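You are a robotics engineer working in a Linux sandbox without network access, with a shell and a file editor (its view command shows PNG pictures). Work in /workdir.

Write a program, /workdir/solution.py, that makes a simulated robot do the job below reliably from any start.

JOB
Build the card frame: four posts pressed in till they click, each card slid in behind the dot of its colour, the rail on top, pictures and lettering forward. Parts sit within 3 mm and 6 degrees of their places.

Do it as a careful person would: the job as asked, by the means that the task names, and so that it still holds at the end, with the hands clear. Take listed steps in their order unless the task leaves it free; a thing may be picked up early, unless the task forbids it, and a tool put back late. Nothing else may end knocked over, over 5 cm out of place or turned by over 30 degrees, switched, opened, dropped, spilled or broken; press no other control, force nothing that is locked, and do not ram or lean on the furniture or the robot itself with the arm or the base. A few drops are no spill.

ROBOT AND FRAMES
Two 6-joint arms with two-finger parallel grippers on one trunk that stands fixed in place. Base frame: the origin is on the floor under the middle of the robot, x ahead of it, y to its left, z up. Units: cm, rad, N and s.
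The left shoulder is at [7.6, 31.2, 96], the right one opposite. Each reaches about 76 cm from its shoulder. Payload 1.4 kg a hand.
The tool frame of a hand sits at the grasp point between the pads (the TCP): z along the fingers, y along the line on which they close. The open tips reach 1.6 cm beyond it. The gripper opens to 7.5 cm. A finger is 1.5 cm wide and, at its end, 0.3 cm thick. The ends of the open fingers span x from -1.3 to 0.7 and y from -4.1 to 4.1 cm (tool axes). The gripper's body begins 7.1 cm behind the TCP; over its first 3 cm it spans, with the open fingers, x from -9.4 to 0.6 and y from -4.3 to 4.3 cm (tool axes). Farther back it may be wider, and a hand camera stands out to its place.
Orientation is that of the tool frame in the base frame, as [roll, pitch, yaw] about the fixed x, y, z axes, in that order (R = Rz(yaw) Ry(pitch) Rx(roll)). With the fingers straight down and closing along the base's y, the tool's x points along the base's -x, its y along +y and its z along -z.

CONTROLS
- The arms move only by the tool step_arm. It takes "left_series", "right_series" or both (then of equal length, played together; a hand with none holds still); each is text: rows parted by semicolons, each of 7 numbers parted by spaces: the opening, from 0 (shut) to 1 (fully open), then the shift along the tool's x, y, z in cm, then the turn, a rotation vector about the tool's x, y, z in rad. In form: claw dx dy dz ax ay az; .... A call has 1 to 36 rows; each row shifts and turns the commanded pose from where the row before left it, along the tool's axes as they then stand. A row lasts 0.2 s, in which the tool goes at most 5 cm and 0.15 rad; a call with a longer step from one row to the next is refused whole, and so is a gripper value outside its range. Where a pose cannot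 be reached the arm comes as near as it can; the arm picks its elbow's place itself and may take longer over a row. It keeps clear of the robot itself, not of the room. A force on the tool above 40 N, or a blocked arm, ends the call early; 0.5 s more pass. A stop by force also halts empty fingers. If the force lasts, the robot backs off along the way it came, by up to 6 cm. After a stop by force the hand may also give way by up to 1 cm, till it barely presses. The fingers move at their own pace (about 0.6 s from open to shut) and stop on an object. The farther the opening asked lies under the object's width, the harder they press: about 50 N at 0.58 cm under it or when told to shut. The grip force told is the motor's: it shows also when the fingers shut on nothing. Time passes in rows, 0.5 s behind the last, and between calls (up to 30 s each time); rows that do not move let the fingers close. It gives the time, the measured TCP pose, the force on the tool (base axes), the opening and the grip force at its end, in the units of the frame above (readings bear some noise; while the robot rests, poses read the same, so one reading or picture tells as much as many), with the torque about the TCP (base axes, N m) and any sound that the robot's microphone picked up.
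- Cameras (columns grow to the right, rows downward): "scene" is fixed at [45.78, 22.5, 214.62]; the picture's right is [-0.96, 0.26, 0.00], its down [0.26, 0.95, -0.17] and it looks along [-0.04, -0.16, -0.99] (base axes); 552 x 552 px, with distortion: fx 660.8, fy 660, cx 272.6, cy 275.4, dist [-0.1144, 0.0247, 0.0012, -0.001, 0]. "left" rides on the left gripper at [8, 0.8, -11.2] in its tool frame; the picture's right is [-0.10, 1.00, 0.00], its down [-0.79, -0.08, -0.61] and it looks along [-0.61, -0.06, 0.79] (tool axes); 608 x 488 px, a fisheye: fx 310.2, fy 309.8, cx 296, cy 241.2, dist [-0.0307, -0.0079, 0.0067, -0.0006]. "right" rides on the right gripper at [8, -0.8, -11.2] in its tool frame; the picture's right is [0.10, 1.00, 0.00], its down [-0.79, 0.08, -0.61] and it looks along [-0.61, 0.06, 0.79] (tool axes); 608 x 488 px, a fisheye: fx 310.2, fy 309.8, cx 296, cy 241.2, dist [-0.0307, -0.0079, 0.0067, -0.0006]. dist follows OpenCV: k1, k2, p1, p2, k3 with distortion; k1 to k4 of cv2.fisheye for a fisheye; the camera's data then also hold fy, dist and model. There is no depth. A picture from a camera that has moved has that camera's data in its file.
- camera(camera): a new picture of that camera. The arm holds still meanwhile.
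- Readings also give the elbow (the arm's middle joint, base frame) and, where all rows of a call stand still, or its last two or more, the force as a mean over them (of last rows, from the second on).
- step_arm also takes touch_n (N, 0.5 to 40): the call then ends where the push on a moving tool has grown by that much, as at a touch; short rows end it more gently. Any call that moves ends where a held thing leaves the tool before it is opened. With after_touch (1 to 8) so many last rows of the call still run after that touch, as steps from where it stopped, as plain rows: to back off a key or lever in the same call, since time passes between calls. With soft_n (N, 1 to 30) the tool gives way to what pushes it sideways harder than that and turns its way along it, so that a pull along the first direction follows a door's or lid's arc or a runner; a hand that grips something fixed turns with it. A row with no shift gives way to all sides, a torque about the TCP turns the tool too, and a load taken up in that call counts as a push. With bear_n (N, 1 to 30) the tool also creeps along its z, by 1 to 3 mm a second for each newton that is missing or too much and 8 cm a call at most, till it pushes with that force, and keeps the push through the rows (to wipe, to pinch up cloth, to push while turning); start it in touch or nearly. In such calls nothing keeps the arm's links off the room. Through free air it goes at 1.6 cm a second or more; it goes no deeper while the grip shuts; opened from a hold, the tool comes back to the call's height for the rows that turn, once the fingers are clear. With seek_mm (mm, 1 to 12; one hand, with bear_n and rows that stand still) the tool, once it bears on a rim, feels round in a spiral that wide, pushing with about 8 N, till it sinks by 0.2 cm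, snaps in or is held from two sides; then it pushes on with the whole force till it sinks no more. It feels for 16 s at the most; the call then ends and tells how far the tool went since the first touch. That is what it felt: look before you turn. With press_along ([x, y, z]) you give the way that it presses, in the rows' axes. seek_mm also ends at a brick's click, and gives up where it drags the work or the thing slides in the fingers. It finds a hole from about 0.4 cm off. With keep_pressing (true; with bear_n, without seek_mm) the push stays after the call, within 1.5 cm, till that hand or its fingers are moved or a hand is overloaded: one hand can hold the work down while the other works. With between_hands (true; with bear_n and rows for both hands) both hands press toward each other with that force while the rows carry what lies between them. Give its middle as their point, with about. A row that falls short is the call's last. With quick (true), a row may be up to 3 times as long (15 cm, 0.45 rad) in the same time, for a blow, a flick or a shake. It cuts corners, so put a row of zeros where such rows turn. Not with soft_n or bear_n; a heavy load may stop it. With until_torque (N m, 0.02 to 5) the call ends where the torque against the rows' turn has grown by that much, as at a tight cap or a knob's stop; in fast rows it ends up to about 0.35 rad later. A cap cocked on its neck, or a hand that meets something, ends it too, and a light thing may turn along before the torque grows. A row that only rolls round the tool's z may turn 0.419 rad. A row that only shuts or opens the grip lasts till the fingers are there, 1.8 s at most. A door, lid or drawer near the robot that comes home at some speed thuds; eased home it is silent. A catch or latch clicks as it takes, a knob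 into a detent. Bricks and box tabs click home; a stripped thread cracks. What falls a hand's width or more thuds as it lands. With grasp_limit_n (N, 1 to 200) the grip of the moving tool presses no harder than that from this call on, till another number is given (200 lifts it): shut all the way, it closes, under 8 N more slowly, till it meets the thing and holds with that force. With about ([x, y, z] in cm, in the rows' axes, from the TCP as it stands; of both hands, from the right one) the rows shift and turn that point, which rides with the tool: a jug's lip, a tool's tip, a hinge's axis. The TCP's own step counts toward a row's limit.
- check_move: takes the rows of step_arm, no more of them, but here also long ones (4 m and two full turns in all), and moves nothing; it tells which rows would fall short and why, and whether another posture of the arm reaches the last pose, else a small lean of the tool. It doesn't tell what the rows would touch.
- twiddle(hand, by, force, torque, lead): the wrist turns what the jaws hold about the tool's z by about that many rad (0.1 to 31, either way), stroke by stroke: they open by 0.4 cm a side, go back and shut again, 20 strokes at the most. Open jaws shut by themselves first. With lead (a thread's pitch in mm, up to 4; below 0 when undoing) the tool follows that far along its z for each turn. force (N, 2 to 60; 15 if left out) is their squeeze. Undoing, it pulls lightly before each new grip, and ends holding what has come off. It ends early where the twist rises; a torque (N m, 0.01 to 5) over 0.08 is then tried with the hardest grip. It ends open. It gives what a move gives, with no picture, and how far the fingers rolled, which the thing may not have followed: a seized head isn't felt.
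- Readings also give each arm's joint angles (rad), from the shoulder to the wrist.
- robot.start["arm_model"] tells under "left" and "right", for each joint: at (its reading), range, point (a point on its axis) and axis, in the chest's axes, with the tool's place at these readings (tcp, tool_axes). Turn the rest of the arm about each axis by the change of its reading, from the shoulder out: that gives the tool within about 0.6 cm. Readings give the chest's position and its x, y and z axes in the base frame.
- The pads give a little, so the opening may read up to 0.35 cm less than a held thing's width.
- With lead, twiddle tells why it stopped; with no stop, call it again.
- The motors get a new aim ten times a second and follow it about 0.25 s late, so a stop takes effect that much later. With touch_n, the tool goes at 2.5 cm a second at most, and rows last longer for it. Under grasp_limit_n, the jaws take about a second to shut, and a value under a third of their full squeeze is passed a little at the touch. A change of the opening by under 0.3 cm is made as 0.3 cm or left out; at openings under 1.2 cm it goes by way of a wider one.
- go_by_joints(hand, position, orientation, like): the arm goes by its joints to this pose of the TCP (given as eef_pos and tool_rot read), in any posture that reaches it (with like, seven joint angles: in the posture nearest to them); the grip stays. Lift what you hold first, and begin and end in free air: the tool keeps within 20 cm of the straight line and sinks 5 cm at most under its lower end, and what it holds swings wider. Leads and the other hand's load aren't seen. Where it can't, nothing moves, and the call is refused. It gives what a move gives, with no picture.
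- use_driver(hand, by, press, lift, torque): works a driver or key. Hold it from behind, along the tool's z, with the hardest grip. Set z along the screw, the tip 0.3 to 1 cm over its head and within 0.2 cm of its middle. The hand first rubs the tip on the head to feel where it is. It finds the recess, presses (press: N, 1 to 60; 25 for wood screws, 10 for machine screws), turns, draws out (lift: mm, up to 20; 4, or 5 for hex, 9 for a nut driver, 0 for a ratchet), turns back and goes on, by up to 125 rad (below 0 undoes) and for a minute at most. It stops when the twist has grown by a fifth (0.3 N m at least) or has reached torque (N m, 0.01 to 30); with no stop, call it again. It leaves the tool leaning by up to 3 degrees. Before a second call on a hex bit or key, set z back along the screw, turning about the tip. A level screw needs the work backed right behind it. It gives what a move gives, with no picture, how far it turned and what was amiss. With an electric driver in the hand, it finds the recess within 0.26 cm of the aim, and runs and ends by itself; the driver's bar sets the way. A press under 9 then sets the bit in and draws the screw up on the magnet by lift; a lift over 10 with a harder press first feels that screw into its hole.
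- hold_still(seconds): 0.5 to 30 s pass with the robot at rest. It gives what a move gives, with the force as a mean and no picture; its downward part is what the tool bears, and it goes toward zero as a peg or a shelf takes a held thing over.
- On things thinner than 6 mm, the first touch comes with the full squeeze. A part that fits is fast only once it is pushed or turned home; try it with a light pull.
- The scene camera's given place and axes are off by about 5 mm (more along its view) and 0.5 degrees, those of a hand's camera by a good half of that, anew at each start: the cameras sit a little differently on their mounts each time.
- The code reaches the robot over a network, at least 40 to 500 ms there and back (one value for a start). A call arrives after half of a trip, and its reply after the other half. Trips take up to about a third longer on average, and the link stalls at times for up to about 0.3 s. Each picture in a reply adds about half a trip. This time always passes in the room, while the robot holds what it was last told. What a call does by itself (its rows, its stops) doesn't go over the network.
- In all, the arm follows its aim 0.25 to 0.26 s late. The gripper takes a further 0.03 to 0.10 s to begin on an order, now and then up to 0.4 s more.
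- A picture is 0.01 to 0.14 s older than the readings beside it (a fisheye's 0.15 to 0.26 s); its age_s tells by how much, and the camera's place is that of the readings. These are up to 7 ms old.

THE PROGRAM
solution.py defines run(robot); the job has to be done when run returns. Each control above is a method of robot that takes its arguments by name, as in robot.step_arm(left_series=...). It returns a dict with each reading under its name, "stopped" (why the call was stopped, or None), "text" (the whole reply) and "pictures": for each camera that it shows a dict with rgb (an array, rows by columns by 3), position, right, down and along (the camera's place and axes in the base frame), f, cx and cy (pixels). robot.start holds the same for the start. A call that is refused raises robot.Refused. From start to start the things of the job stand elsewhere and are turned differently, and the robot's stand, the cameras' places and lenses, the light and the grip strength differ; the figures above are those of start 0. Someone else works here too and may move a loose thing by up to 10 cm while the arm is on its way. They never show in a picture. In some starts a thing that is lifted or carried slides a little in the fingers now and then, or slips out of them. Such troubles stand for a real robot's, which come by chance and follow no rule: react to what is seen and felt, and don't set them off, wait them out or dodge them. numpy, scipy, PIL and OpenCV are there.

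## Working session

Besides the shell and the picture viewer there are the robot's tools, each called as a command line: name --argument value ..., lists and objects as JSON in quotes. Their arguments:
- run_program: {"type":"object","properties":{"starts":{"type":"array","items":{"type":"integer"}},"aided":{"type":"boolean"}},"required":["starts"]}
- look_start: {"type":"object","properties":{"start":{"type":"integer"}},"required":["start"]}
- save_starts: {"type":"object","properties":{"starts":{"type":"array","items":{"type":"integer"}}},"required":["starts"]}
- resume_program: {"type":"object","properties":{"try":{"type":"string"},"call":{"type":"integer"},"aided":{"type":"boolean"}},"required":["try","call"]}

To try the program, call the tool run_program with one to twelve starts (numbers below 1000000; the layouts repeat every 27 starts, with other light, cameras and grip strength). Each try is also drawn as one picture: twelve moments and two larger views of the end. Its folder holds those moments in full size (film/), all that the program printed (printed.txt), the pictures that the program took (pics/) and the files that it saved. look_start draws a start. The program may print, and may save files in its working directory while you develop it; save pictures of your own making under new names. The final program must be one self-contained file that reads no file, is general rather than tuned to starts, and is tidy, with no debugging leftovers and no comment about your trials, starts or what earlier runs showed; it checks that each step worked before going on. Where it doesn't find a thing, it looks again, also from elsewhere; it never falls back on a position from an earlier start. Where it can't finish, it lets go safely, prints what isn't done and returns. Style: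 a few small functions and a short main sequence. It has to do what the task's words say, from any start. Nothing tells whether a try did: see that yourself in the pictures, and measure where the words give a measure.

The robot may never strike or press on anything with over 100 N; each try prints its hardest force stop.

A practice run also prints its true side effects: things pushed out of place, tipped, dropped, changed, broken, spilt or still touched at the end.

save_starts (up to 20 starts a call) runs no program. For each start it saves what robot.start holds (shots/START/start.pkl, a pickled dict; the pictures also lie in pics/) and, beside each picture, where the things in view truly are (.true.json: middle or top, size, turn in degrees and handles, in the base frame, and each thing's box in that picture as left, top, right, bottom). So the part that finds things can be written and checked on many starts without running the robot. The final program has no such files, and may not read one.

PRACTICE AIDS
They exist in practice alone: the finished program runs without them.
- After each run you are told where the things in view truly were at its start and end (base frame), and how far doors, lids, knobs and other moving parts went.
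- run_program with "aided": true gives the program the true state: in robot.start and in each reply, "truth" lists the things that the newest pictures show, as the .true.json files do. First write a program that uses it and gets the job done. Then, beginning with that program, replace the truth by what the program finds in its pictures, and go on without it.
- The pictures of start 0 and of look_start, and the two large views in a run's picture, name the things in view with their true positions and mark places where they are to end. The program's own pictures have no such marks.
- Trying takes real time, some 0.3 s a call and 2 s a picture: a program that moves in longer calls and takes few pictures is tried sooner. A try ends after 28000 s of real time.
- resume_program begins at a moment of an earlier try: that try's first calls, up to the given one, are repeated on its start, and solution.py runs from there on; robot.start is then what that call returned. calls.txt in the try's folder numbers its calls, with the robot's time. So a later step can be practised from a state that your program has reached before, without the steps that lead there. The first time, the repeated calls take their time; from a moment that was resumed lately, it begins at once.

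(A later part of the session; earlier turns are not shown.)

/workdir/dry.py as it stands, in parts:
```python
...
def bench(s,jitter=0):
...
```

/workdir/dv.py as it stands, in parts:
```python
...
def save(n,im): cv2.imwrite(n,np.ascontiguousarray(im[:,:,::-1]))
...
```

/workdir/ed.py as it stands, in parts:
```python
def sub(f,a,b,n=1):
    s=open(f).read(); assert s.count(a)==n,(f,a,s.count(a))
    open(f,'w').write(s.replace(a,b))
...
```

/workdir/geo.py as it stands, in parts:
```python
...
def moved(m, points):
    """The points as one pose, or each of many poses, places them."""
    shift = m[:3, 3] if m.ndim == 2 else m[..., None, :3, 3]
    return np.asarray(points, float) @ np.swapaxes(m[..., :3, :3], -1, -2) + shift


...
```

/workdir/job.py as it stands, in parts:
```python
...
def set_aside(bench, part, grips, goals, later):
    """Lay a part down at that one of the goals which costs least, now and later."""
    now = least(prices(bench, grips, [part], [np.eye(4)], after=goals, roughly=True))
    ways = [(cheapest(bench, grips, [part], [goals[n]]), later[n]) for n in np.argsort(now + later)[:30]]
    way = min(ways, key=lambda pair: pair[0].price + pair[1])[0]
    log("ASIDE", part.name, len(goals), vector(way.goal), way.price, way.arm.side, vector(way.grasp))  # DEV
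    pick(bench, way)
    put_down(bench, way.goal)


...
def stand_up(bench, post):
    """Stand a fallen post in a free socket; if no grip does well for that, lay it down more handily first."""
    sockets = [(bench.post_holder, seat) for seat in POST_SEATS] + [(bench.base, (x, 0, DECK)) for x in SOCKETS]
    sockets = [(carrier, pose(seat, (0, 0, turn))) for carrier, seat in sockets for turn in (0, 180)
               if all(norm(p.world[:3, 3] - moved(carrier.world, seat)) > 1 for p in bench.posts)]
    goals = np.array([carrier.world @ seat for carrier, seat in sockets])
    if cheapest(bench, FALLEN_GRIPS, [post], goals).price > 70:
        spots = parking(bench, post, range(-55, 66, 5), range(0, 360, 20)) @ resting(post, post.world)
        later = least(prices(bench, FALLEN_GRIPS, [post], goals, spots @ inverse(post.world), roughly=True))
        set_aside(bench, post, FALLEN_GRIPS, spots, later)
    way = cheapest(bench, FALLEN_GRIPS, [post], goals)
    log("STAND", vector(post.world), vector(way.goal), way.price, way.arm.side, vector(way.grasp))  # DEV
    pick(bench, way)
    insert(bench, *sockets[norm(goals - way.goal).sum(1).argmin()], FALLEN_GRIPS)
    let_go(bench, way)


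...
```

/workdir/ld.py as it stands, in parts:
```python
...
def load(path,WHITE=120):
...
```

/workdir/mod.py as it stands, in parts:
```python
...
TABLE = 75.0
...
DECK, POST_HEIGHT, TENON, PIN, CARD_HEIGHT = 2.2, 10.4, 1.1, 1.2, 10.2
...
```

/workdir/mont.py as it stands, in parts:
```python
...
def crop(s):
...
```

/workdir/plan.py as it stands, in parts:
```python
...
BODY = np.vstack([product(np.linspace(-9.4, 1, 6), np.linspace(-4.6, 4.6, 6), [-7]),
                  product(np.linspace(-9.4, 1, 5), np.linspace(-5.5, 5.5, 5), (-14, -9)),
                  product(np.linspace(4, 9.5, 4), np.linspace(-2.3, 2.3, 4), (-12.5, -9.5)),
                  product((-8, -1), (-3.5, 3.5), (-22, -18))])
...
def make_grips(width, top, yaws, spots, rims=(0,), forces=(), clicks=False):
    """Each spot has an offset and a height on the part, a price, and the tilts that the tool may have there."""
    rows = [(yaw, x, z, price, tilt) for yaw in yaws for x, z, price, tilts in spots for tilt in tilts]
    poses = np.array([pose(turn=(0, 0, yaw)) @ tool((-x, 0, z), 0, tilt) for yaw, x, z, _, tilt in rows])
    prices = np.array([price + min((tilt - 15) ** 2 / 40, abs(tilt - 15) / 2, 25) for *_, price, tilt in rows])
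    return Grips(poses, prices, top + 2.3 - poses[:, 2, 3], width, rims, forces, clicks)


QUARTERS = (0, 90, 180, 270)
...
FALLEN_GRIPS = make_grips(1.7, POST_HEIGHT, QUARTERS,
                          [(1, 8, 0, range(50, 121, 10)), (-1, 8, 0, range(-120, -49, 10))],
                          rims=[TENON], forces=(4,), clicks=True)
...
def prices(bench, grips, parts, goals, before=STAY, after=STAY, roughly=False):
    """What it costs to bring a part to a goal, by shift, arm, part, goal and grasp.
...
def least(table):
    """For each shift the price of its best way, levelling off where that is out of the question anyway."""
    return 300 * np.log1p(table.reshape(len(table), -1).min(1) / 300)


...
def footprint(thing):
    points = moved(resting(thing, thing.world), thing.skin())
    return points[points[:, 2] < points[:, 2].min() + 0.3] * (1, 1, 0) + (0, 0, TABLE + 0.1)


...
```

View /workdir/runs/049_start515/film.png

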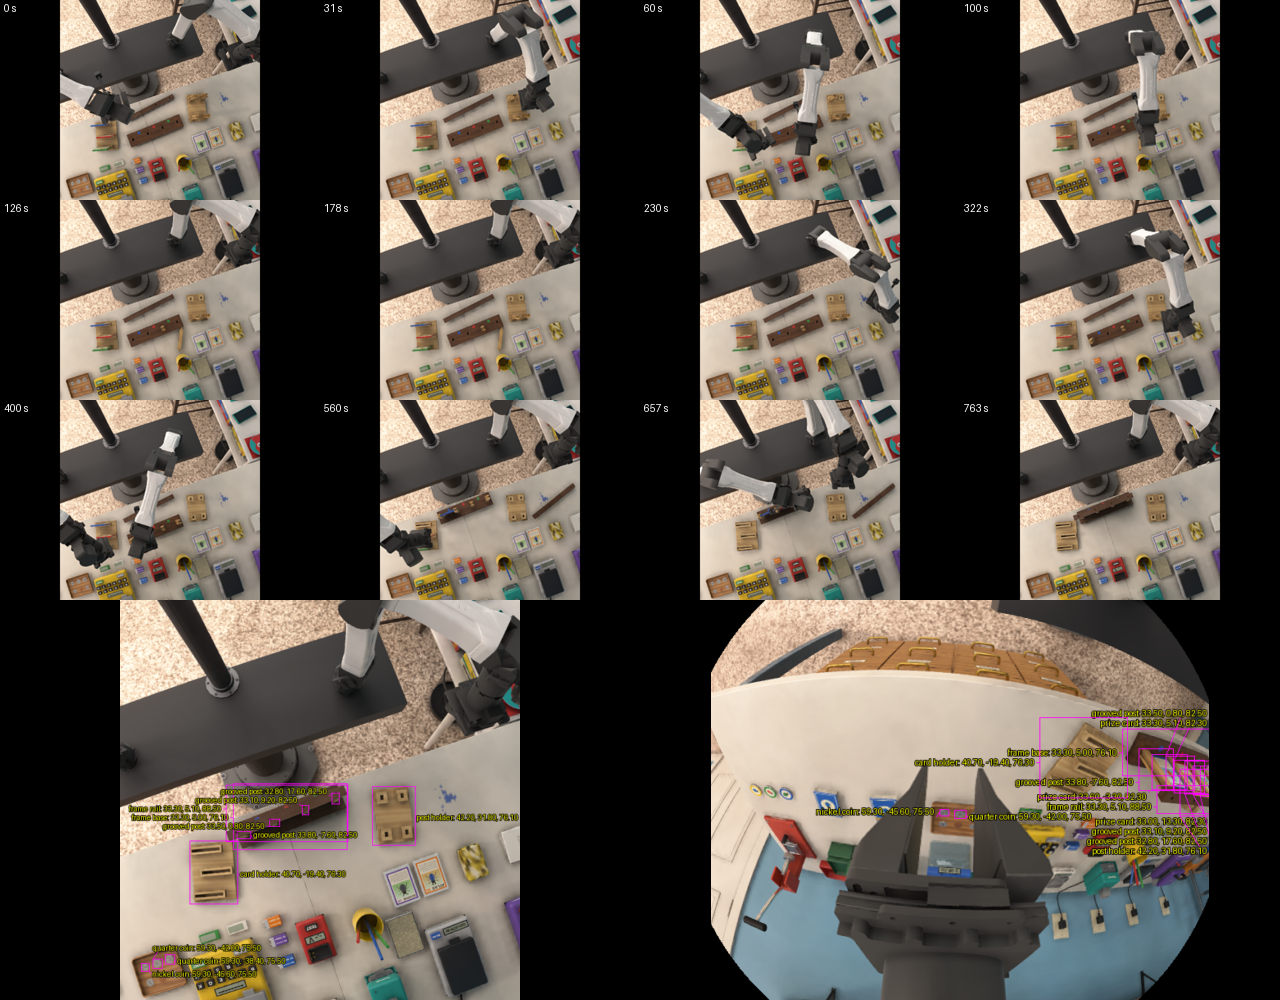

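```bash
cd /workdir; cat runs/049_start515/printed.txt; ls runs/049_start515/pics/*scene.png; ls runs/049_start515/film; cat build.py; cat hook.py
```

```text
Setback: the left arm was stopped (stopped in row 9 (left hand): the held thing left the tool; the commanded pose is now the measured one)
Setback: the post lies the other way round
runs/049_start515/pics/000_scene.png
runs/049_start515/pics/006_scene.png
runs/049_start515/pics/074_scene.png
runs/049_start515/pics/103_scene.png
00_0s.png
01_31s.png
02_60s.png
03_100s.png
04_126s.png
05_178s.png
06_230s.png
07_322s.png
08_400s.png
09_560s.png
10_657s.png
11_763s.png
import re,sys
dev='final' not in sys.argv
out=open('head.txt').read()
for n in ('geo','mod','see','find','kin','arm','plan','job'):
    s=open(n+'.py').read()
    s=re.sub(r'^from (geo|mod|see|find|kin|arm|plan) import \*\n','',s,flags=re.M)
    if not dev: s=''.join(l for l in s.splitlines(True) if not l.rstrip().endswith('# DEV'))
    out+=s.strip('\n')+'\n\n\n'
if dev: out+=open('hook.py').read().replace('RESUME = None','RESUME = %r'%next(('/workdir/'+a for a in sys.argv if a.endswith('.pkl')),None))
open('solution.py','w').write(out.rstrip('\n')+'\n')
N_SHOT = [0]
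def shot(arm, o, bench, before, wanted, load):
    import pickle
    N_SHOT[0] += 1
    view, k = o.view, 2
    im = cv2.resize(np.ascontiguousarray(np.asarray(view.data['rgb'])[:, :, :3]), None, fx=k, fy=k, interpolation=cv2.INTER_CUBIC)
    if len(o.point):
        j = (o.weight * np.exp(-o.offset ** 2 / 8)).argmax(1); n = np.arange(len(j))
        for p, d, w in zip((view.pixels(o.point) + .5) * k - .5, o.offset[n, j], o.weight[n, j]):
            cv2.circle(im, (int(p[0] * 16), int(p[1] * 16)), 16, (0, 0, 255) if w < .12 else (0, 255, 0) if abs(d) < .8 else (255, 0, 0), -1, shift=4)
    cv2.imwrite('%03d.jpg' % N_SHOT[0], im[:, :, ::-1])
    pickle.dump(dict(pic=view.data, white=arm.white if arm else bench.white, things=[(t.name, t.world, t.parent.name if t.parent else None) for t in bench.things], cam=view.camera.world,
                     hand=arm and arm.hand.world, q=arm and arm.q, width=arm and arm.width, load=arm and arm.load and bench.things.index(arm.load)), open('%03d.pkl' % N_SHOT[0], 'wb'))
    log('look', N_SHOT[0], arm and arm.side[0], 't%d' % (arm.time if arm else 0), '%.2f %d' % o.agreement(*bench.things),
        *['%s %.2f %d s%.2f' % (t.name, *o.agreement(t), support([o], t, (1, 1, 1, 0, 0, 0))) for t in (*wanted, *([load] if load else []))], *['(%s %.2f %d)' % (t.name, *o.agreement(*family(t, bench.things))) for t in bench.loose() if (lambda a: a[0] < .5 and a[1] > 20)(o.agreement(*family(t, bench.things)))], *(['jump', twist(before, arm.hand.world)] if arm else []))


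def peek(arm):
    r = arm.robot.camera(camera=arm.side)
    N_SHOT[0] += 1
    cv2.imwrite('%03d.jpg' % N_SHOT[0], np.asarray(r['pictures'][arm.side]['rgb'])[:, :, 2::-1])
    log('PEEK', N_SHOT[0], arm.width, vector(arm.hand.world), arm.hand.world[2, :3], [(t['centre'], t['yaw'], t['tilt']) for t in r.get('truth', []) if 'rail' in t['name']])


def keep(bench):
    import pickle
    robot = bench.robot
    for o in (bench, *bench.arms): o.robot = None
    name = 'state_%d.pkl' % max(a.time for a in bench.arms)
    class P(pickle.Pickler):
        def persistent_id(self, o):
            for k, v in CLASSES.items():
                if v is o and (isinstance(v, (Grips, type)) and getattr(v, '__module__', '') == __name__): return k
    P(open(name, 'wb')).dump(bench)
    for o in (bench, *bench.arms): o.robot = robot
    log('KEEP', name)


RESUME = None
STOP = None
CLASSES = dict(globals())
real_run = run


class Spy:
    def __init__(self, robot): self.r, self.n = robot, 0
    def __getattr__(self, k): return getattr(self.r, k)
    def camera(self, camera):
        r = self.r.camera(camera=camera)
        if camera == 'scene':
            self.n += 1
            if self.n > 1 or RESUME: log('TRUTH', [(t['name'].split()[-1][:4], *t['centre'], t['yaw'], t['tilt']) for t in r.get('truth', []) if t['name'].split()[0] in ('frame', 'prize', 'grooved', 'card', 'post') and 'holder' in t['name'] or t['name'] in ('frame base', 'frame rail', 'prize card', 'grooved post')])
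        return r


def run(robot):
    return real_run(Spy(robot))


if RESUME:
    def Bench(robot):
        import pickle
        class U(pickle.Unpickler):
            def persistent_load(self, k): return CLASSES[k]
        bench = U(open(RESUME, 'rb')).load()
        for o in (bench, *bench.arms): o.robot = robot
        return bench
```

```bash
cd /workdir && python3 - <<'EOF'
from PIL import Image
import glob
d='runs/049_start515/film/'
ims=[Image.open(d+n).convert('RGB') for n in ('04_126s.png','06_230s.png','07_322s.png','08_400s.png')]
print(ims[0].size)
W=ims[0].size[0]
out=Image.new('RGB',(1600,800))
for i,im in enumerate(ims[:1]+ims[2:]):
    s=W/552
    out.paste(im.crop((int(200*s),int(250*s),int(480*s),int(552*s))).resize((533,575),Image.LANCZOS),(533*i,0))
out.crop((0,0,1600,575)).save('v.png')
EOF
awk '$2>100 && $2<400' runs/049_start515/calls.txt | awk '{printf "%s:%s:%s ", $1,$2,substr($4,1,1)}'; echo; ls runs/049_start515/pics/*.png | xargs -n1 basename | awk -F_ '$1>72 && $1<170' | tr '\n' ' '
```

```text
(640, 400)
54:101.2:s 55:102.9:s 56:104.0:s 57:107.1:s 58:107.5:c 59:110.3:s 60:110.7:c 61:113.6:s 62:116.1:s 63:116.5:c 64:126.4:s 65:128.9:s 66:129.3:c 67:132.5:s 68:135.0:s 69:135.4:c 70:138.5:s 71:140.0:s 72:140.4:c 73:142.3:s 74:143.9:s 75:144.3:c 76:147.8:s 77:152.4:s 78:152.8:c 79:154.8:s 80:155.8:s 81:159.6:s 82:159.9:c 83:163.0:s 84:163.3:c 85:166.3:s 86:168.8:s 87:169.2:c 88:172.4:s 89:173.9:s 90:174.3:c 91:176.3:s 92:177.7:s 93:178.2:c 94:181.7:s 95:186.0:s 96:186.4:c 97:189.5:s 98:189.9:c 99:192.4:s 100:194.7:s 101:196.3:s 102:196.7:c 103:199.2:s 104:206.1:s 105:206.5:c 106:209.4:s 107:211.7:s 108:213.8:s 109:215.4:s 110:217.3:s 111:217.7:c 112:221.1:s 113:221.5:c 114:224.1:s 115:226.8:s 116:227.2:c 117:229.8:s 118:232.1:s 119:233.6:s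 120:234.1:c 121:236.6:s 122:244.6:s 123:247.3:s 124:247.6:c 125:248.2:c 126:250.9:s 127:253.3:s 128:255.6:s 129:257.9:s 130:260.0:s 131:260.4:c 132:260.9:c 133:263.3:s 134:265.6:s 135:267.8:s 136:270.1:s 137:271.8:s 138:272.2:c 139:272.7:c 140:274.4:s 141:276.1:s 142:277.8:s 143:278.2:c 144:278.7:c 145:280.9:s 146:282.8:s 147:288.5:s 148:290.9:s 149:291.3:c 150:295.1:s 151:295.4:c 152:298.1:s 153:300.3:s 154:301.8:s 155:302.2:c 156:303.9:s 157:305.9:s 158:307.8:s 159:309.3:s 160:311.0:s 161:315.5:s 162:318.4:s 163:318.8:c 164:322.0:s 165:322.4:c 166:325.0:s 167:327.3:s 168:328.8:s 169:329.2:c 170:331.8:s 171:335.4:s 172:339.9:s 173:340.3:c 174:340.9:c 175:343.9:s 176:346.2:s 177:348.5:s 178:350.8:s 179:352.5:s 180:352.9:c 181:353.4:c 182:355.1:s 183:356.9:s 184:358.3:s 185:359.8:s 186:362.7:s 187:364.1:s 188:365.9:s 189:370.4:s 190:372.3:s 191:372.7:c 192:375.9:s 193:376.3:c 194:379.0:s 195:381.3:s 196:382.8:s 197:383.1:c 198:385.7:s 199:390.1:s 200:393.3:s 201:393.7:c 202:394.2:c 203:397.3:s 204:399.6:s 
074_scene.png 076_left.png 080_right.png 084_left.png 088_right.png 091_left.png 095_right.png 099_left.png 103_scene.png 105_left.png 109_right.png 112_left.png 116_right.png 119_left.png 122_left.png 126_left.png 130_left.png 137_left.png 139_left.png 142_left.png 147_left.png 152_left.png 153_right.png 160_left.png 161_right.png 168_left.png 169_right.png 
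```

View /workdir/v.png

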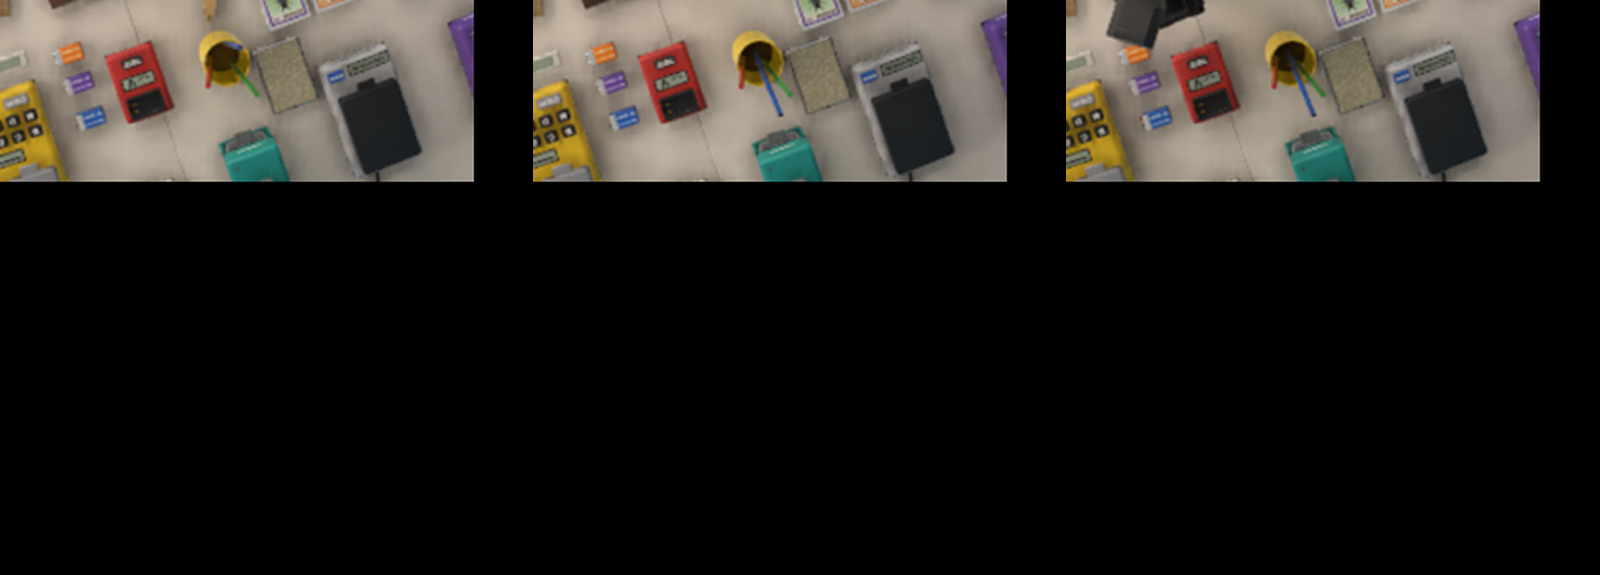

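```bash
cd /workdir && cat plan.py; sed -n '/def make_finger/,$p' mod.py
```

```text
from arm import *
from find import *

# ---------------------------------------------------------------- planning

TRUNK = make_trunk()
FINGER = np.array([(x, y, z) for xs, y, z in (((0.65, -0.35), 0.3, 1.6), ((0.65, -1.6), 0.5, 0.2),
                                              ((0.65, -1.1, -2.9), 0.75, -1.2), ((0.65, -2.5, -5.6), 1.7, -3.5),
                                              ((0.65, -3, -6, -9.4), 2.5, -5.2)) for x in xs])
BODY = np.vstack([product(np.linspace(-9.4, 1, 6), np.linspace(-4.6, 4.6, 6), [-7]),
                  product(np.linspace(-9.4, 1, 5), np.linspace(-5.5, 5.5, 5), (-14, -9)),
                  product(np.linspace(4, 9.5, 4), np.linspace(-2.3, 2.3, 4), (-12.5, -9.5)),
                  product((-8, -1), (-3.5, 3.5), (-22, -18))])
PLAY = 2.3          # by how much the fingers open wider than a part
STAY = np.eye(4)[None]
FEASIBLE = 120      # a way that costs more than this is beyond the arm, or too close to something

# Grips: the tool's poses in a part's frame, their prices, and how far over them the fingers are clear of it; the
# part's width, the heights over its seat at which it has rims to pass, and the forces that push it home.
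Grips = collections.namedtuple("Grips", "poses price above width rims forces clicks")
Way = collections.namedtuple("Way", "price arm part goal grasp above grips")


def make_grips(width, top, yaws, spots, rims=(0,), forces=(), clicks=False):
    """Each spot has an offset and a height on the part, a price, and the tilts that the tool may have there."""
    rows = [(yaw, x, z, price, tilt) for yaw in yaws for x, z, price, tilts in spots for tilt in tilts]
    poses = np.array([pose(turn=(0, 0, yaw)) @ tool((-x, 0, z), 0, tilt) for yaw, x, z, _, tilt in rows])
    prices = np.array([price + min((tilt - 15) ** 2 / 40, abs(tilt - 15) / 2, 25) for *_, price, tilt in rows])
    return Grips(poses, prices, top + 2.3 - poses[:, 2, 3], width, rims, forces, clicks)


QUARTERS = (0, 90, 180, 270)
POST_GRIPS = make_grips(1.7, POST_HEIGHT, QUARTERS, [(0.2, 8, 0, range(-20, 66, 5))],
                        rims=[TENON], forces=(12, 18, 24, 30, 35), clicks=True)
FALLEN_GRIPS = make_grips(1.7, POST_HEIGHT, QUARTERS,
                          [(1, 8, 0, range(50, 121, 10)), (-1, 8, 0, range(-120, -49, 10))],
                          rims=[TENON], forces=(4,), clicks=True)
HANDLE_GRIPS = make_grips(1.7, POST_HEIGHT, QUARTERS,
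                          [(0.2, 4.5, 0, range(20, 61, 10)), (0.2, 8, 15, range(-10, 61, 10))])
CARD_GRIPS = make_grips(0.7, CARD_HEIGHT, (0, 180),
                        [(0.3, 8.2, 0, range(-30, 26, 5)), (0.1, 9.2, 8, range(-45, 31, 5))],
                        rims=[POST_HEIGHT + PIN, POST_HEIGHT], forces=(3, 7))
RAIL_GRIPS = make_grips(2.4, 1.7, (0, 180), [(x, 2.0, x * x / 2, range(-15, 41, 5)) for x in range(-8, 9, 2)],
                        rims=[PIN], forces=(5, 12, 20))


def clearance(poses, points, things):
    """For each pose, how far these points of it stay from the table, the trunk and the things."""
    at = moved(poses, points)
    return np.min([at[..., 2] - TABLE] + [t.distance(at) for t in things + TRUNK], 0).min(-1)


def fingers(shut, opened):
    """Points on the fingers: on their inner faces when shut, and on their outer faces when opened."""
    one = np.vstack([FINGER * (1, 0, 1) + (0, shut / 2, 0), FINGER + (0, opened / 2, 0)])
    return np.vstack([one, one * (1, -1, 1)])


def outline_of(arm):
    """Points on the hand and its load, in the tool's frame."""
    load = [moved(arm.load.local, arm.load.skin())] if arm.load else []
    return np.vstack([BODY, fingers(*sorted((arm.opening, arm.width)))] + load)


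def route(arm, goal, things, edge):
    """Joint angles that lead the hand and its load to the goal: over the things, and a load not past the edge."""
    points, things = outline_of(arm), [t for t in things if t is not arm.load]
    ends, best = np.array([arm.hand.world, goal]), (np.inf, None)
    inward = unit((arm.shoulder - ends[:, :3, 3]) * (1, 1, 0))
    for up, pull in itertools.product((0, 4, 8, 12, 16, 20), (0, 5, 10, 16)):
        rise = np.maximum(ends[:, 2, 3].min() + up - ends[:, 2, 3], 0)[:, None] * (0, 0, 1)
        for early in (0.0, 0.5, 1.0) if pull and up else (1.0,):
            first, second = pose(early * rise) @ ends, pose(rise + pull * inward) @ ends
            poses = np.array([ends[0], first[0], second[0], second[1], first[1], ends[1]])
            price = up + pull + 20 * max(4 - arm.room(poses[1:-1]).min(), 0)
            price += 3 * max(edge - poses[1:-1, 0, 3].min(), 0) if arm.load else 0
            if price < best[0]:
                qs = joints(arm.shoulder, poses)[0]
                path = np.vstack([np.linspace(a, b, int(abs(b - a).max() / 2.5) + 2) for a, b in zip(qs, qs[1:])])
                path = forward(arm.shoulder, path)[0]
                gaps = clearance(path, points, things)
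                wanted = (gaps[[0, -1]] + 0.25 * norm(path[:, None, :3, 3] - ends[:, :3, 3])).min(1) - 0.1
                price += 60 * max((np.minimum(wanted, 2) - gaps).max(), 0)
                best = min(best, (price, poses), key=lambda b: b[0])
    return [arm.aim(b) for a, b in zip(best[1], best[1][1:]) if not np.allclose(a, b)] or [arm.aim(goal)]


def vantage(arm, worker, things):
    """A pose from which this arm, keeping to its own side, sees the other's load and what lies under it."""
    load, side = moved(worker.load.world, worker.load.skin()[::3]), arm.outward
    targets = np.vstack([load, load * (1, 1, 0) + (0, 0, TABLE + 4)])
    spots = product(range(-24, 1, 6), range(14, 43, 4), (90, 96, 102), (0, 20, 40, 60), (20, 40))
    spots = spots * (1, side, 1, -side, 1) + (*load.mean(0)[:2], 0, 0, 0)
    poses = np.array([tool(spot[:3], *spot[3:]) for spot in spots])
    points = np.vstack([BODY, fingers(0, 7.5)])
    apart = (side * moved(poses, points)[..., 1]).min(1) - (side * moved(worker.hand.world, BODY)[:, 1]).max()
    poses = poses[(arm.room(poses) > 10) & (apart > 5) & (clearance(poses, points, things) > 3)]
    seen = moved(inverse(poses @ arm.camera.local), targets)
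    free = cast(arm.screens(), unit(seen).reshape(-1, 3))[1].reshape(seen.shape[:2]) < 0
    worth = free * (unit(seen)[..., 2] > 0.7) * (abs(unit(seen)[..., 1]) < 0.6) / norm(seen)
    facing = 0.25 + abs(unit((poses @ arm.camera.local)[:, :3, 3] - load.mean(0)) @ worker.hand.world[:3, 1])
    return poses[(facing * worth[:, :len(load)].sum(1) * worth.sum(1)).argmax()] if len(poses) else None


def strain(arm, stands, grips, lift, things):
    """What it costs the arm to hold a part at each of its stands, and lifted over them, by each grasp.

    Room for the hand is judged at the first stand, unless `things` is None."""
    poses = stands[:, None] @ grips.poses
    room = np.minimum(arm.room(poses), arm.room(raised(poses, lift)))
    price = 15 * np.maximum(7 - room, 0) + 0.3 * np.maximum(20 - room, 0) + 1000 * (poses[..., 2, 2] > -0.15)
    if things is None:
        return price
    pads = clearance(poses[0], fingers(grips.width, grips.width + PLAY), things)
    return price + 100 * np.maximum(0.9 - np.minimum(clearance(poses[0], BODY, things), pads + 0.7), 0)


def prices(bench, grips, parts, goals, before=STAY, after=STAY, roughly=False):
    """What it costs to bring a part to a goal, by shift, arm, part, goal and grasp.

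    `before` holds shifts that the parts may get first, `after` such shifts of the goals.
    If `roughly`, what stands around the shifted places is left out of account."""
    def around(shifts, *gone):
        return None if roughly and shifts is not STAY else [t for t in bench.things if t not in gone]

    lift = np.maximum(grips.above, grips.rims[0] + 1)
    picks = [[strain(a, before @ p.world, grips, lift if p.parent is bench.base else grips.above, around(before, p))
              for p in parts] for a in bench.arms]
    places = [[strain(a, after @ goal, grips, lift, around(after, *parts)) for goal in goals] for a in bench.arms]
    return np.moveaxis(np.array(picks)[:, :, None] + np.array(places)[:, None] + grips.price, 3, 0)


def cheapest(bench, grips, parts, goals):
    """The best way for one of the parts to one of the goals; after setbacks, more and more likely another."""
    table = prices(bench, grips, parts, goals)[0]
    whim = np.random.default_rng(bench.setbacks).uniform(0, 8 * min(bench.setbacks, 4), table.shape)
    a, p, g, n = np.unravel_index((table + whim).argmin(), table.shape)
    return Way(table[a, p, g, n], bench.arms[a], parts[p], goals[g], grips.poses[n], grips.above[n], grips)


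def onward(bench, way, goals):
    """The best way to one of the goals for a part that is in the hand already."""
    held = way.grips._replace(poses=inverse(way.part.local)[None])
    others = [t for t in bench.things if t is not way.part]
    table = [strain(way.arm, goal[None], held, held.rims[0] + 1, others) for goal in goals]
    return way._replace(price=np.min(table), goal=goals[np.argmin(table)])


def least(table):
    """For each shift the price of its best way, levelling off where that is out of the question anyway."""
    return 300 * np.log1p(table.reshape(len(table), -1).min(1) / 300)


def sliding(thing, steps):
    """The shifts that these steps on the table make: x, y and a turn about the thing's middle."""
    middle = moved(thing.world, thing.middle)
    return pose(middle + steps * (1, 1, 0), steps * (0, 0, 1)) @ pose(-middle)


def footprint(thing):
    points = moved(resting(thing, thing.world), thing.skin())
    return points[points[:, 2] < points[:, 2].min() + 0.3] * (1, 1, 0) + (0, 0, TABLE + 0.1)


def gaps(thing, moves, others):
    """How far the thing stays from the others after each of these moves."""
    points = moved(moves, footprint(thing))
    return np.min([t.distance(points) for t in others] + [np.full(points.shape[:2], 9)], 0).min(1)


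def passable(thing, steps, others, nearest):
    """Which of the steps slide the thing past the others, no nearer the robot than told and not further back."""
    xs = moved(sliding(thing, steps), footprint(thing))[..., 0]
    along = [gaps(thing, sliding(thing, s * steps), others) for s in (0.25, 0.5, 0.75, 1)]
    free = np.all([gap >= min(gap[0] + s, 1.5) for gap, s in zip(along, (0, 0.3, 0.6, 1))], 0)
    return free & (xs.min(1) >= nearest) & (xs.max(1) <= xs[0].max() + 0.5) | ~steps.any(1)
def make_finger(hand, side):
    tip = [(x, y, 1.6) for x in (0.65, -0.35) for y in (0, 0.3)]
    knee = [(x, y, -1.1) for x in (0.65, -2.8) for y in (0, 0.75)]
    root = [(x, y, -6.2) for x in (0.65, -8) for y in (0.45, 3)]
    return Thing("finger", hand, np.eye(4), FIXED, [Solid(np.array(tip + knee) * (1, side, 1), GREY),
                                                    Solid(np.array(knee + root) * (1, side, 1), GREY, edged=False)])


def make_hand():
    body = [box((-9.4, 0.7), 4.3, (-8, -6.2), GREY, edged=False), box((-9.4, 1), 5.5, (-14, -8), GREY, edged=False)]
    return Thing("hand", None, np.eye(4), (0.6, 0.6, 0.6, 2, 2, 2), body)


def make_trunk():
    """The plate that carries the arms, and their shoulders."""
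    spans = [((-10, 17.5), 44, (70, 88)), ((0, 12.5), (23, 37), (70, 100.5)), ((0, 12.5), (-37, -23), (70, 100.5))]
    return [Thing("trunk", None, np.eye(4), FIXED, [box(*span, GREY, edged=False)]) for span in spans]


def on_table(thing, shift=0.2, turn=0.7):
    """The slack of a thing that may have slid on the table by that much."""
    upward = abs(thing.world[2, :3]) > 0.7
    return np.r_[~upward * shift, upward * turn] if lies_flat(thing) else np.repeat((shift, 2 * turn), 3)


def in_grip(load, shift, turn):
    """The slack of a load that may have slid between the pads by that much."""
    across = abs(load.local[1, :3]) > 0.7
    return np.r_[np.where(across, 0.04, shift), np.where(across, turn, 0.3)]


def lowered(thing, m):
    """These poses, shifted up or down till the thing touches the table."""
    return raised(m, TABLE - moved(m, thing.skin())[..., 2].min(-1))


def resting(thing, m):
    """The pose nearest to this one in which the thing lies flat on the table."""
    up = m[:3, :3] @ np.round(m[2, :3] / 1.4)
    return lowered(thing, twisted(m, np.r_[0, 0, 0, np.degrees(np.cross(up, (0, 0, 1)))]))


def lies_flat(thing):
    return moved(thing.world - resting(thing, thing.world), thing.middle)[2] < 0.25


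def overlap(thing, m, others):
    """How deep the thing would reach into the table or the others, in each of these poses."""
    body = thing.skin()[thing.depth(moved(thing.world, thing.skin())) > -0.05]
    points = moved(m, body)
    return np.max([TABLE - points[..., 2]] + [t.depth(points) for t in others], 0).max(-1)


def propped(thing, m, others):
    """A level pose, lifted and pitched as little as it takes for the thing to lie on the others under it."""
    middle, across = moved(m, thing.middle), np.cross(m[:3, thing.half.argmax()], (0, 0, 1))
    lifts, pitches = product(np.arange(0, 3, 0.2), np.arange(-4, 4.1, 0.4) * 19 / thing.half.max()).T
    poses = raised(pose(middle, np.outer(pitches, across)) @ pose(-middle) @ m, lifts)
    return poses[np.argmin(lifts + 0.001 * abs(pitches) + 9 * (overlap(thing, poses, others) > 0.1))]
```

```bash
cd /workdir && python3 - <<'EOF'
from PIL import Image, ImageDraw
import json, numpy as np
d='runs/049_start515/pics/'
names=['103_scene','119_left','122_left','126_left','130_left','137_left','139_left','142_left']
out=Image.new('RGB',(1600,644))
for i,n in enumerate(names):
    im=Image.open(d+n+'.png').convert('RGB')
    if 'scene' in n: im=im.crop((220,250,480,460))
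    im=im.resize((400,322),Image.LANCZOS)
    ImageDraw.Draw(im).text((5,5),n,fill=(255,255,0))
    out.paste(im,(400*(i%4),322*(i//4)))
    c=json.load(open(d+n+'.json')); print(n,c['position'],c['along'],c['down'])
out.save('v.png')
EOF
grep -n "GRID\|CELL" see.py find.py | head; sed -n '/^def bare_table/,/^def /p' see.py find.py; grep -n "^def tool" -A8 kin.py arm.py
```

```text
103_scene [41.44, 9.06, 178.44] [-0.099, 0.0342, -0.9945] [0.9401, -0.3245, -0.1047]
119_left [47.03, 22.84, 87.96] [0.8102, -0.4895, -0.3225] [0.2172, -0.2602, 0.9408]
122_left [47.13, 22.59, 82.98] [0.8109, -0.4905, -0.3191] [0.213, -0.2604, 0.9418]
126_left [46.97, 22.37, 82.39] [0.8011, -0.4953, -0.3359] [0.2319, -0.2606, 0.9372]
130_left [31.77, 69.52, 85.42] [0.593, -0.7133, -0.3736] [0.1406, -0.365, 0.9203]
137_left [32.77, 68.67, 88.88] [0.5674, -0.6567, -0.4967] [0.2107, -0.4674, 0.8586]
139_left [39.4, 60.92, 96.22] [0.0821, -0.1489, -0.9854] [0.589, -0.7904, 0.1684]
142_left [39.32, 60.61, 91.17] [0.0548, -0.1402, -0.9886] [0.6005, -0.7865, 0.1449]
find.py:5:CELL = 0.25
find.py:6:GRID = np.moveaxis(np.mgrid[18:76:CELL, -72:72:CELL], 0, -1)
find.py:15:    points = moved(inverse(view.camera.world), np.dstack([GRID, np.full(GRID.shape[:2], TABLE + height)]))
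find.py:23:    span = int((norm(half) + 1) / CELL)
find.py:24:    cells, scores = np.moveaxis(np.mgrid[-span:span + 1, -span:span + 1], 0, -1) * CELL, []
find.py:32:        found.append(pose((*GRID[best], TABLE), (0, 0, yaws[best])))
find.py:33:        score[norm(GRID - GRID[best]) < 4] = -1
def bare_table(view):
    """A map of where the view shows nothing but table."""
    top = from_above(view, 0)
    bare = (top.max(-1) < 1.25 * top.min(-1)) & (top[..., 1] > 0.5)
    return cv2.blur(bare.astype(np.float32), (13, 13)) > 0.9
kin.py:41:def tool(at, yaw=0, tilt=0):
kin.py-42-    """Fingers down, turned by yaw, then tilted; a positive tilt lowers the camera's side."""
kin.py-43-    return pose(at, (0, 0, yaw)) @ pose(turn=(0, 180 - tilt, 0))
```

View /workdir/v.png

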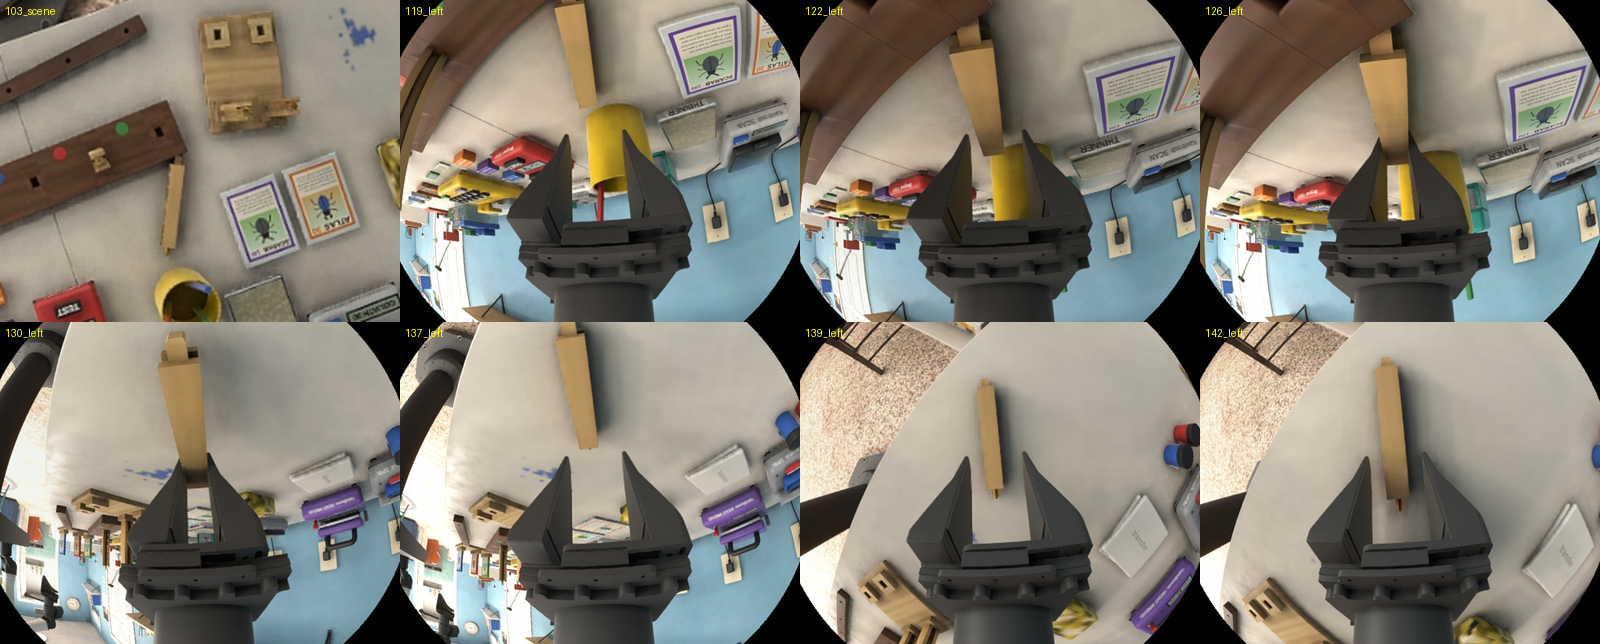

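```bash
cd /workdir && mkdir -p old9 && cp *.py head.txt old9/ && cat ed.py && python3 - <<'EOF'
from ed import *
sub('plan.py', '''HANDLE_GRIPS = make_grips(''', '''LYING_GRIPS = make_grips(1.7, POST_HEIGHT, QUARTERS,
                         [(side, z, 0, side * np.arange(50, 121, 10)) for side in (-1, 1) for z in (3, 5.5, 8)],
                         rims=[TENON], forces=(4,), clicks=True)
HANDLE_GRIPS = make_grips(''')
sub('plan.py', '''def cheapest(bench, grips, parts, goals):''', '''def wary(bench, part, grips):
    """These grips, the dearer the further they take the hand behind the job's strip, where unknown things stand."""
    limit = max(bench.back, footprint(part)[:, 0].min() + 5)
    at = moved(part.world @ grips.poses, BODY)
    beyond = np.maximum((at[..., 0] - limit) * (at[..., 2] < TABLE + 18), 0).max(1)
    return grips._replace(price=grips.price + 60 * np.tanh(beyond / 8))


def cheapest(bench, grips, parts, goals):''')
sub('job.py', '''    now = least(prices(bench, grips, [part], [np.eye(4)], after=goals, roughly=True))
''', '''    grips = wary(bench, part, grips)
    now = least(prices(bench, grips, [part], [np.eye(4)], after=goals, roughly=True))
''')
sub('job.py', '''    if cheapest(bench, FALLEN_GRIPS, [post], goals).price > 70:
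''', '''    way = cheapest(bench, wary(bench, post, FALLEN_GRIPS), [post], goals)
    if way.price > 70:
''')
sub('job.py', '''        set_aside(bench, post, FALLEN_GRIPS, spots, later)
    way = cheapest(bench, FALLEN_GRIPS, [post], goals)
''', '''        set_aside(bench, post, LYING_GRIPS, spots, later)
        way = cheapest(bench, FALLEN_GRIPS, [post], goals)
''')
EOF
python3 build.py && python3 -c "import solution" && sed -n '/^def stand_up/,/^def shift/p' job.py; cat sm.py | head -30
```

```text
def sub(f,a,b,n=1):
    s=open(f).read(); assert s.count(a)==n,(f,a,s.count(a))
    open(f,'w').write(s.replace(a,b))
def between(f,a,b,new):
    s=open(f).read(); i=s.index(a); j=s.index(b,i) if b else len(s)
    open(f,'w').write(s[:i]+new+s[j:])
def stand_up(bench, post):
    """Stand a fallen post in a free socket; if no grip does well for that, lay it down more handily first."""
    sockets = [(bench.post_holder, seat) for seat in POST_SEATS] + [(bench.base, (x, 0, DECK)) for x in SOCKETS]
    sockets = [(carrier, pose(seat, (0, 0, turn))) for carrier, seat in sockets for turn in (0, 180)
               if all(norm(p.world[:3, 3] - moved(carrier.world, seat)) > 1 for p in bench.posts)]
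    goals = np.array([carrier.world @ seat for carrier, seat in sockets])
    way = cheapest(bench, wary(bench, post, FALLEN_GRIPS), [post], goals)
    if way.price > 70:
        spots = parking(bench, post, range(-55, 66, 5), range(0, 360, 20)) @ resting(post, post.world)
        later = least(prices(bench, FALLEN_GRIPS, [post], goals, spots @ inverse(post.world), roughly=True))
        set_aside(bench, post, LYING_GRIPS, spots, later)
        way = cheapest(bench, FALLEN_GRIPS, [post], goals)
    log("STAND", vector(post.world), vector(way.goal), way.price, way.arm.side, vector(way.grasp))  # DEV
    pick(bench, way)
    insert(bench, *sockets[norm(goals - way.goal).sum(1).argmin()], FALLEN_GRIPS)
    let_go(bench, way)


def shift(bench, thing, steps, handles, grips, worth):
import sys,re,glob,os
for d in sorted(glob.glob('runs/%s_start*'%sys.argv[1]),key=lambda d:int(d.split('start')[1])):
    out=[]; t=0
    for l in (open(d+'/log.txt') if os.path.exists(d+'/log.txt') else ()):
        w=l.split()
        if not w: continue
        if w[0]=='look':
            t=max(t,int(w[3][1:]))
        if w[0]=='TASK': out.append('\n  %s%s %s p%.0f:'%(w[2][0].upper() if w[2]!='rail' else 'RAIL', re.search(r' (-?\d+\.\d) (left|right)',l).group(1), re.search(r'(left|right)',l).group(1)[0], float(re.search(r'(left|right) (\S+)',l).group(2))))
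        elif w[0]=='hold' and ('SLID' in l or float(w[1])<.6): out.append('h'+w[1][1:]+('>'+w[2][1:]+'SLID'+re.sub(r'\s+',' ',l[l.index('['):].strip()) if 'SLID' in l else ''))
        elif w[0]=='seen': out.append('.')
        elif w[0]=='press' and int(w[1])>=30: out.append('press'+w[1])
        elif w[0]=='placed':
            v=[float(x) for x in l[l.index('[')+1:l.index(']')].split()]; out.append('z%.2f t%d'%(v[2],t))
        elif w[0] in('DRAG','ASIDE','RELAY','STAND'): out.append('\n  '+w[0]+(' '+w[1] if w[0] in('DRAG','ASIDE') else ''))
        elif w[0] in('SETBACK','DROP','TRUTH','STRAY','FOUND'): (w[0]!='TRUTH' or 'T' in sys.argv) and out.append('\n  '+re.sub(r'\s+',' ',l.strip())[:600 if w[0]=='TRUTH' else 110])
    s=' '.join(out).replace(' .','.')
    if 'T' not in sys.argv: s=s.replace('\n  ','| ')
    print(d,s)
```

run_program --starts '[515,514]' --aided true

```text
start 515: the program ran to its end; ended at 598 s after 299 calls; force stops 0; side effects: none; picture: runs/050_start515/film.png
truly, at the start (base frame, cm): frame base middle [46.5, 6.4, 76.1], turned -87.0 degrees; prize card middle [46.2, -21.9, 81.1], turned -103.0 degrees; prize card middle [41.0, -18.2, 81.1], turned -103.0 degrees; prize card middle [34.6, -19.2, 81.1], turned -103.0 degrees; frame rail middle [34.1, 6.9, 75.8], turned -82.0 degrees; grooved post middle [38.0, 35.7, 82.4], turned -103.0 degrees; grooved post middle [47.7, 33.4, 82.4], turned -103.0 degrees; grooved post middle [36.7, 30.2, 82.4], turned -103.0 degrees; grooved post middle [46.4, 28.0, 82.4], turned -103.0 degrees; card holder middle [40.7, -19.4, 76.3], turned -103.0 degrees; post holder middle [42.2, 31.8, 76.1], turned -103.0 degrees; block battery middle [58.5, -8.5, 75.8],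 turned -90.0 degrees; plastic drawer tag middle [57.0, -18.0, 75.3], turned -90.0 degrees; battery tester test button middle [62.7, 1.0, 77.8], slid to -0.0 (shut 0.0, open 0.3); tag printer clear button middle [62.4, -18.2, 78.8], slid to -0.0 (shut 0.0, open 0.3); plastic drawer tag middle [57.0, -26.0, 75.3], turned -90.0 degrees
truly, at the end (base frame, cm): frame base middle [33.7, 5.2, 76.1], turned -87.0 degrees; prize card middle [33.3, 13.5, 82.3], turned -87.0 degrees; prize card middle [33.7, 5.1, 82.3], turned -87.0 degrees; prize card middle [34.1, -3.1, 82.3], turned -87.0 degrees; frame rail middle [33.7, 5.2, 88.5], turned -87.0 degrees; grooved post middle [34.3, -7.4, 82.5], turned -87.0 degrees; grooved post middle [33.1, 17.8, 82.5], turned 92.0 degrees; grooved post middle [33.9, 1.0, 82.5], turned -87.0 degrees; grooved post middle [33.5, 9.4, 82.5], turned 93.0 degrees; post holder middle [42.2, 31.8, 76.1], turned -103.0 degrees; card holder middle [40.7, -19.4, 76.3], turned -103.0 degrees; nickel coin middle [59.3, -45.6, 75.5], turned -3.0 degrees; quarter coin middle [59.3, -42.0, 75.5], turned -174.0 degrees; quarter coin middle [59.3, -38.4, 75.5], turned 4.0 degrees
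truly, parts that move: battery tester test button slides from 0 (shut) to 3 (open) mm: -0 at the start, -0 to -0 on the way, -0 at the end; tag printer clear button slides from 0 (shut) to 3 (open) mm: -0 at the start, -0 to -0 on the way, -0 at the end; tag printer m button slides from 0 (shut) to 3 (open) mm: -0 at the start, -0 to -0 on the way, -0 at the end; paint mixer run button slides from 0 (shut) to 3 (open) mm: -0 at the start, -0 to -0 on the way, -0 at the end; heat press power switch turns from 0 (shut) to 50 (open) degrees: -0 at the start, -0 to -0 on the way, -0 at the end; tag printer print button slides from 0 (shut) to 3 (open) mm: -0 at the start, -0 to -0 on the way, -0 at the end; tag printer o button slides from 0 (shut) to 3 (open) mm: -0 at the start, -0 to -0 on the way, -0 at the end; tag printer r button slides from 0 (shut) to 3 (open) mm: -0 at the start, -0 to -0 on the way, -0 at the end

start 514: the program ran to its end; ended at 472 s after 282 calls; force stops 0; side effects: none; picture: runs/050_start514/film.png
truly, at the start (base frame, cm): frame base middle [44.0, 6.1, 76.1], turned -95.0 degrees; prize card middle [52.1, -22.2, 81.1], turned -93.0 degrees; prize card middle [46.2, -19.5, 81.1], turned -93.0 degrees; prize card middle [40.1, -21.7, 81.1], turned -93.0 degrees; frame rail middle [34.0, 3.2, 75.8], turned -98.0 degrees; grooved post middle [39.9, 38.2, 82.4], turned -115.0 degrees; grooved post middle [49.0, 34.1, 82.4], turned -115.0 degrees; grooved post middle [37.6, 33.1, 82.4], turned -115.0 degrees; grooved post middle [46.7, 29.0, 82.4], turned -115.0 degrees; card holder middle [46.1, -20.7, 76.3], turned -93.0 degrees; quarter coin middle [59.3, -42.0, 75.5], turned -174.0 degrees; post holder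 middle [43.3, 33.6, 76.1], turned -115.0 degrees; quarter coin middle [59.3, -38.4, 75.5], turned 4.0 degrees; nickel coin middle [59.3, -45.6, 75.5], turned -3.0 degrees; plastic drawer tag middle [57.0, -26.0, 75.3], turned -90.0 degrees; coin dish middle [61.5, -42.0, 75.7], turned -90.0 degrees
truly, at the end (base frame, cm): frame base middle [34.0, 1.6, 76.1], turned -95.0 degrees; prize card middle [34.7, 10.0, 82.3], turned -94.0 degrees; prize card middle [34.0, 1.5, 82.3], turned -95.0 degrees; prize card middle [33.4, -6.7, 82.3], turned -95.0 degrees; frame rail middle [34.0, 1.6, 88.5], turned -94.0 degrees; grooved post middle [34.4, 5.8, 82.5], turned -94.0 degrees; grooved post middle [33.7, -2.6, 82.5], turned -94.0 degrees; grooved post middle [35.0, 14.2, 82.5], turned -94.0 degrees; grooved post middle [33.0, -11.0, 82.5], turned -94.0 degrees; post holder middle [43.3, 33.6, 76.1], turned -115.0 degrees; card holder middle [46.1, -20.7, 76.3], turned -93.0 degrees; nickel coin middle [59.3, -45.6, 75.5], turned -3.0 degrees; quarter coin middle [59.3, -42.0, 75.5], turned -174.0 degrees; quarter coin middle [59.3, -38.4, 75.5], turned 4.0 degrees; sponge middle [61.5, 48.0, 76.5]; half deck middle [60.0, -59.0, 75.6], turned -86.0 degrees
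truly, parts that move: battery tester test button slides from 0 (shut) to 3 (open) mm: -0 at the start, -0 to -0 on the way, -0 at the end; tag printer clear button slides from 0 (shut) to 3 (open) mm: -0 at the start, -0 to -0 on the way, -0 at the end; tag printer m button slides from 0 (shut) to 3 (open) mm: -0 at the start, -0 to -0 on the way, -0 at the end; paint mixer run button slides from 0 (shut) to 3 (open) mm: -0 at the start, -0 to -0 on the way, -0 at the end; tag printer print button slides from 0 (shut) to 3 (open) mm: -0 at the start, -0 to -0 on the way, -0 at the end; tag printer r button slides from 0 (shut) to 3 (open) mm: -0 at the start, -0 to -0 on the way, -0 at the end; tag printer o button slides from 0 (shut) to 3 (open) mm: -0 at the start, -0 to -0 on the way, -0 at the end; tag printer s button slides from 0 (shut) to 3 (open) mm: -0 at the start, -0 to -0 on the way, -0 at the end
```

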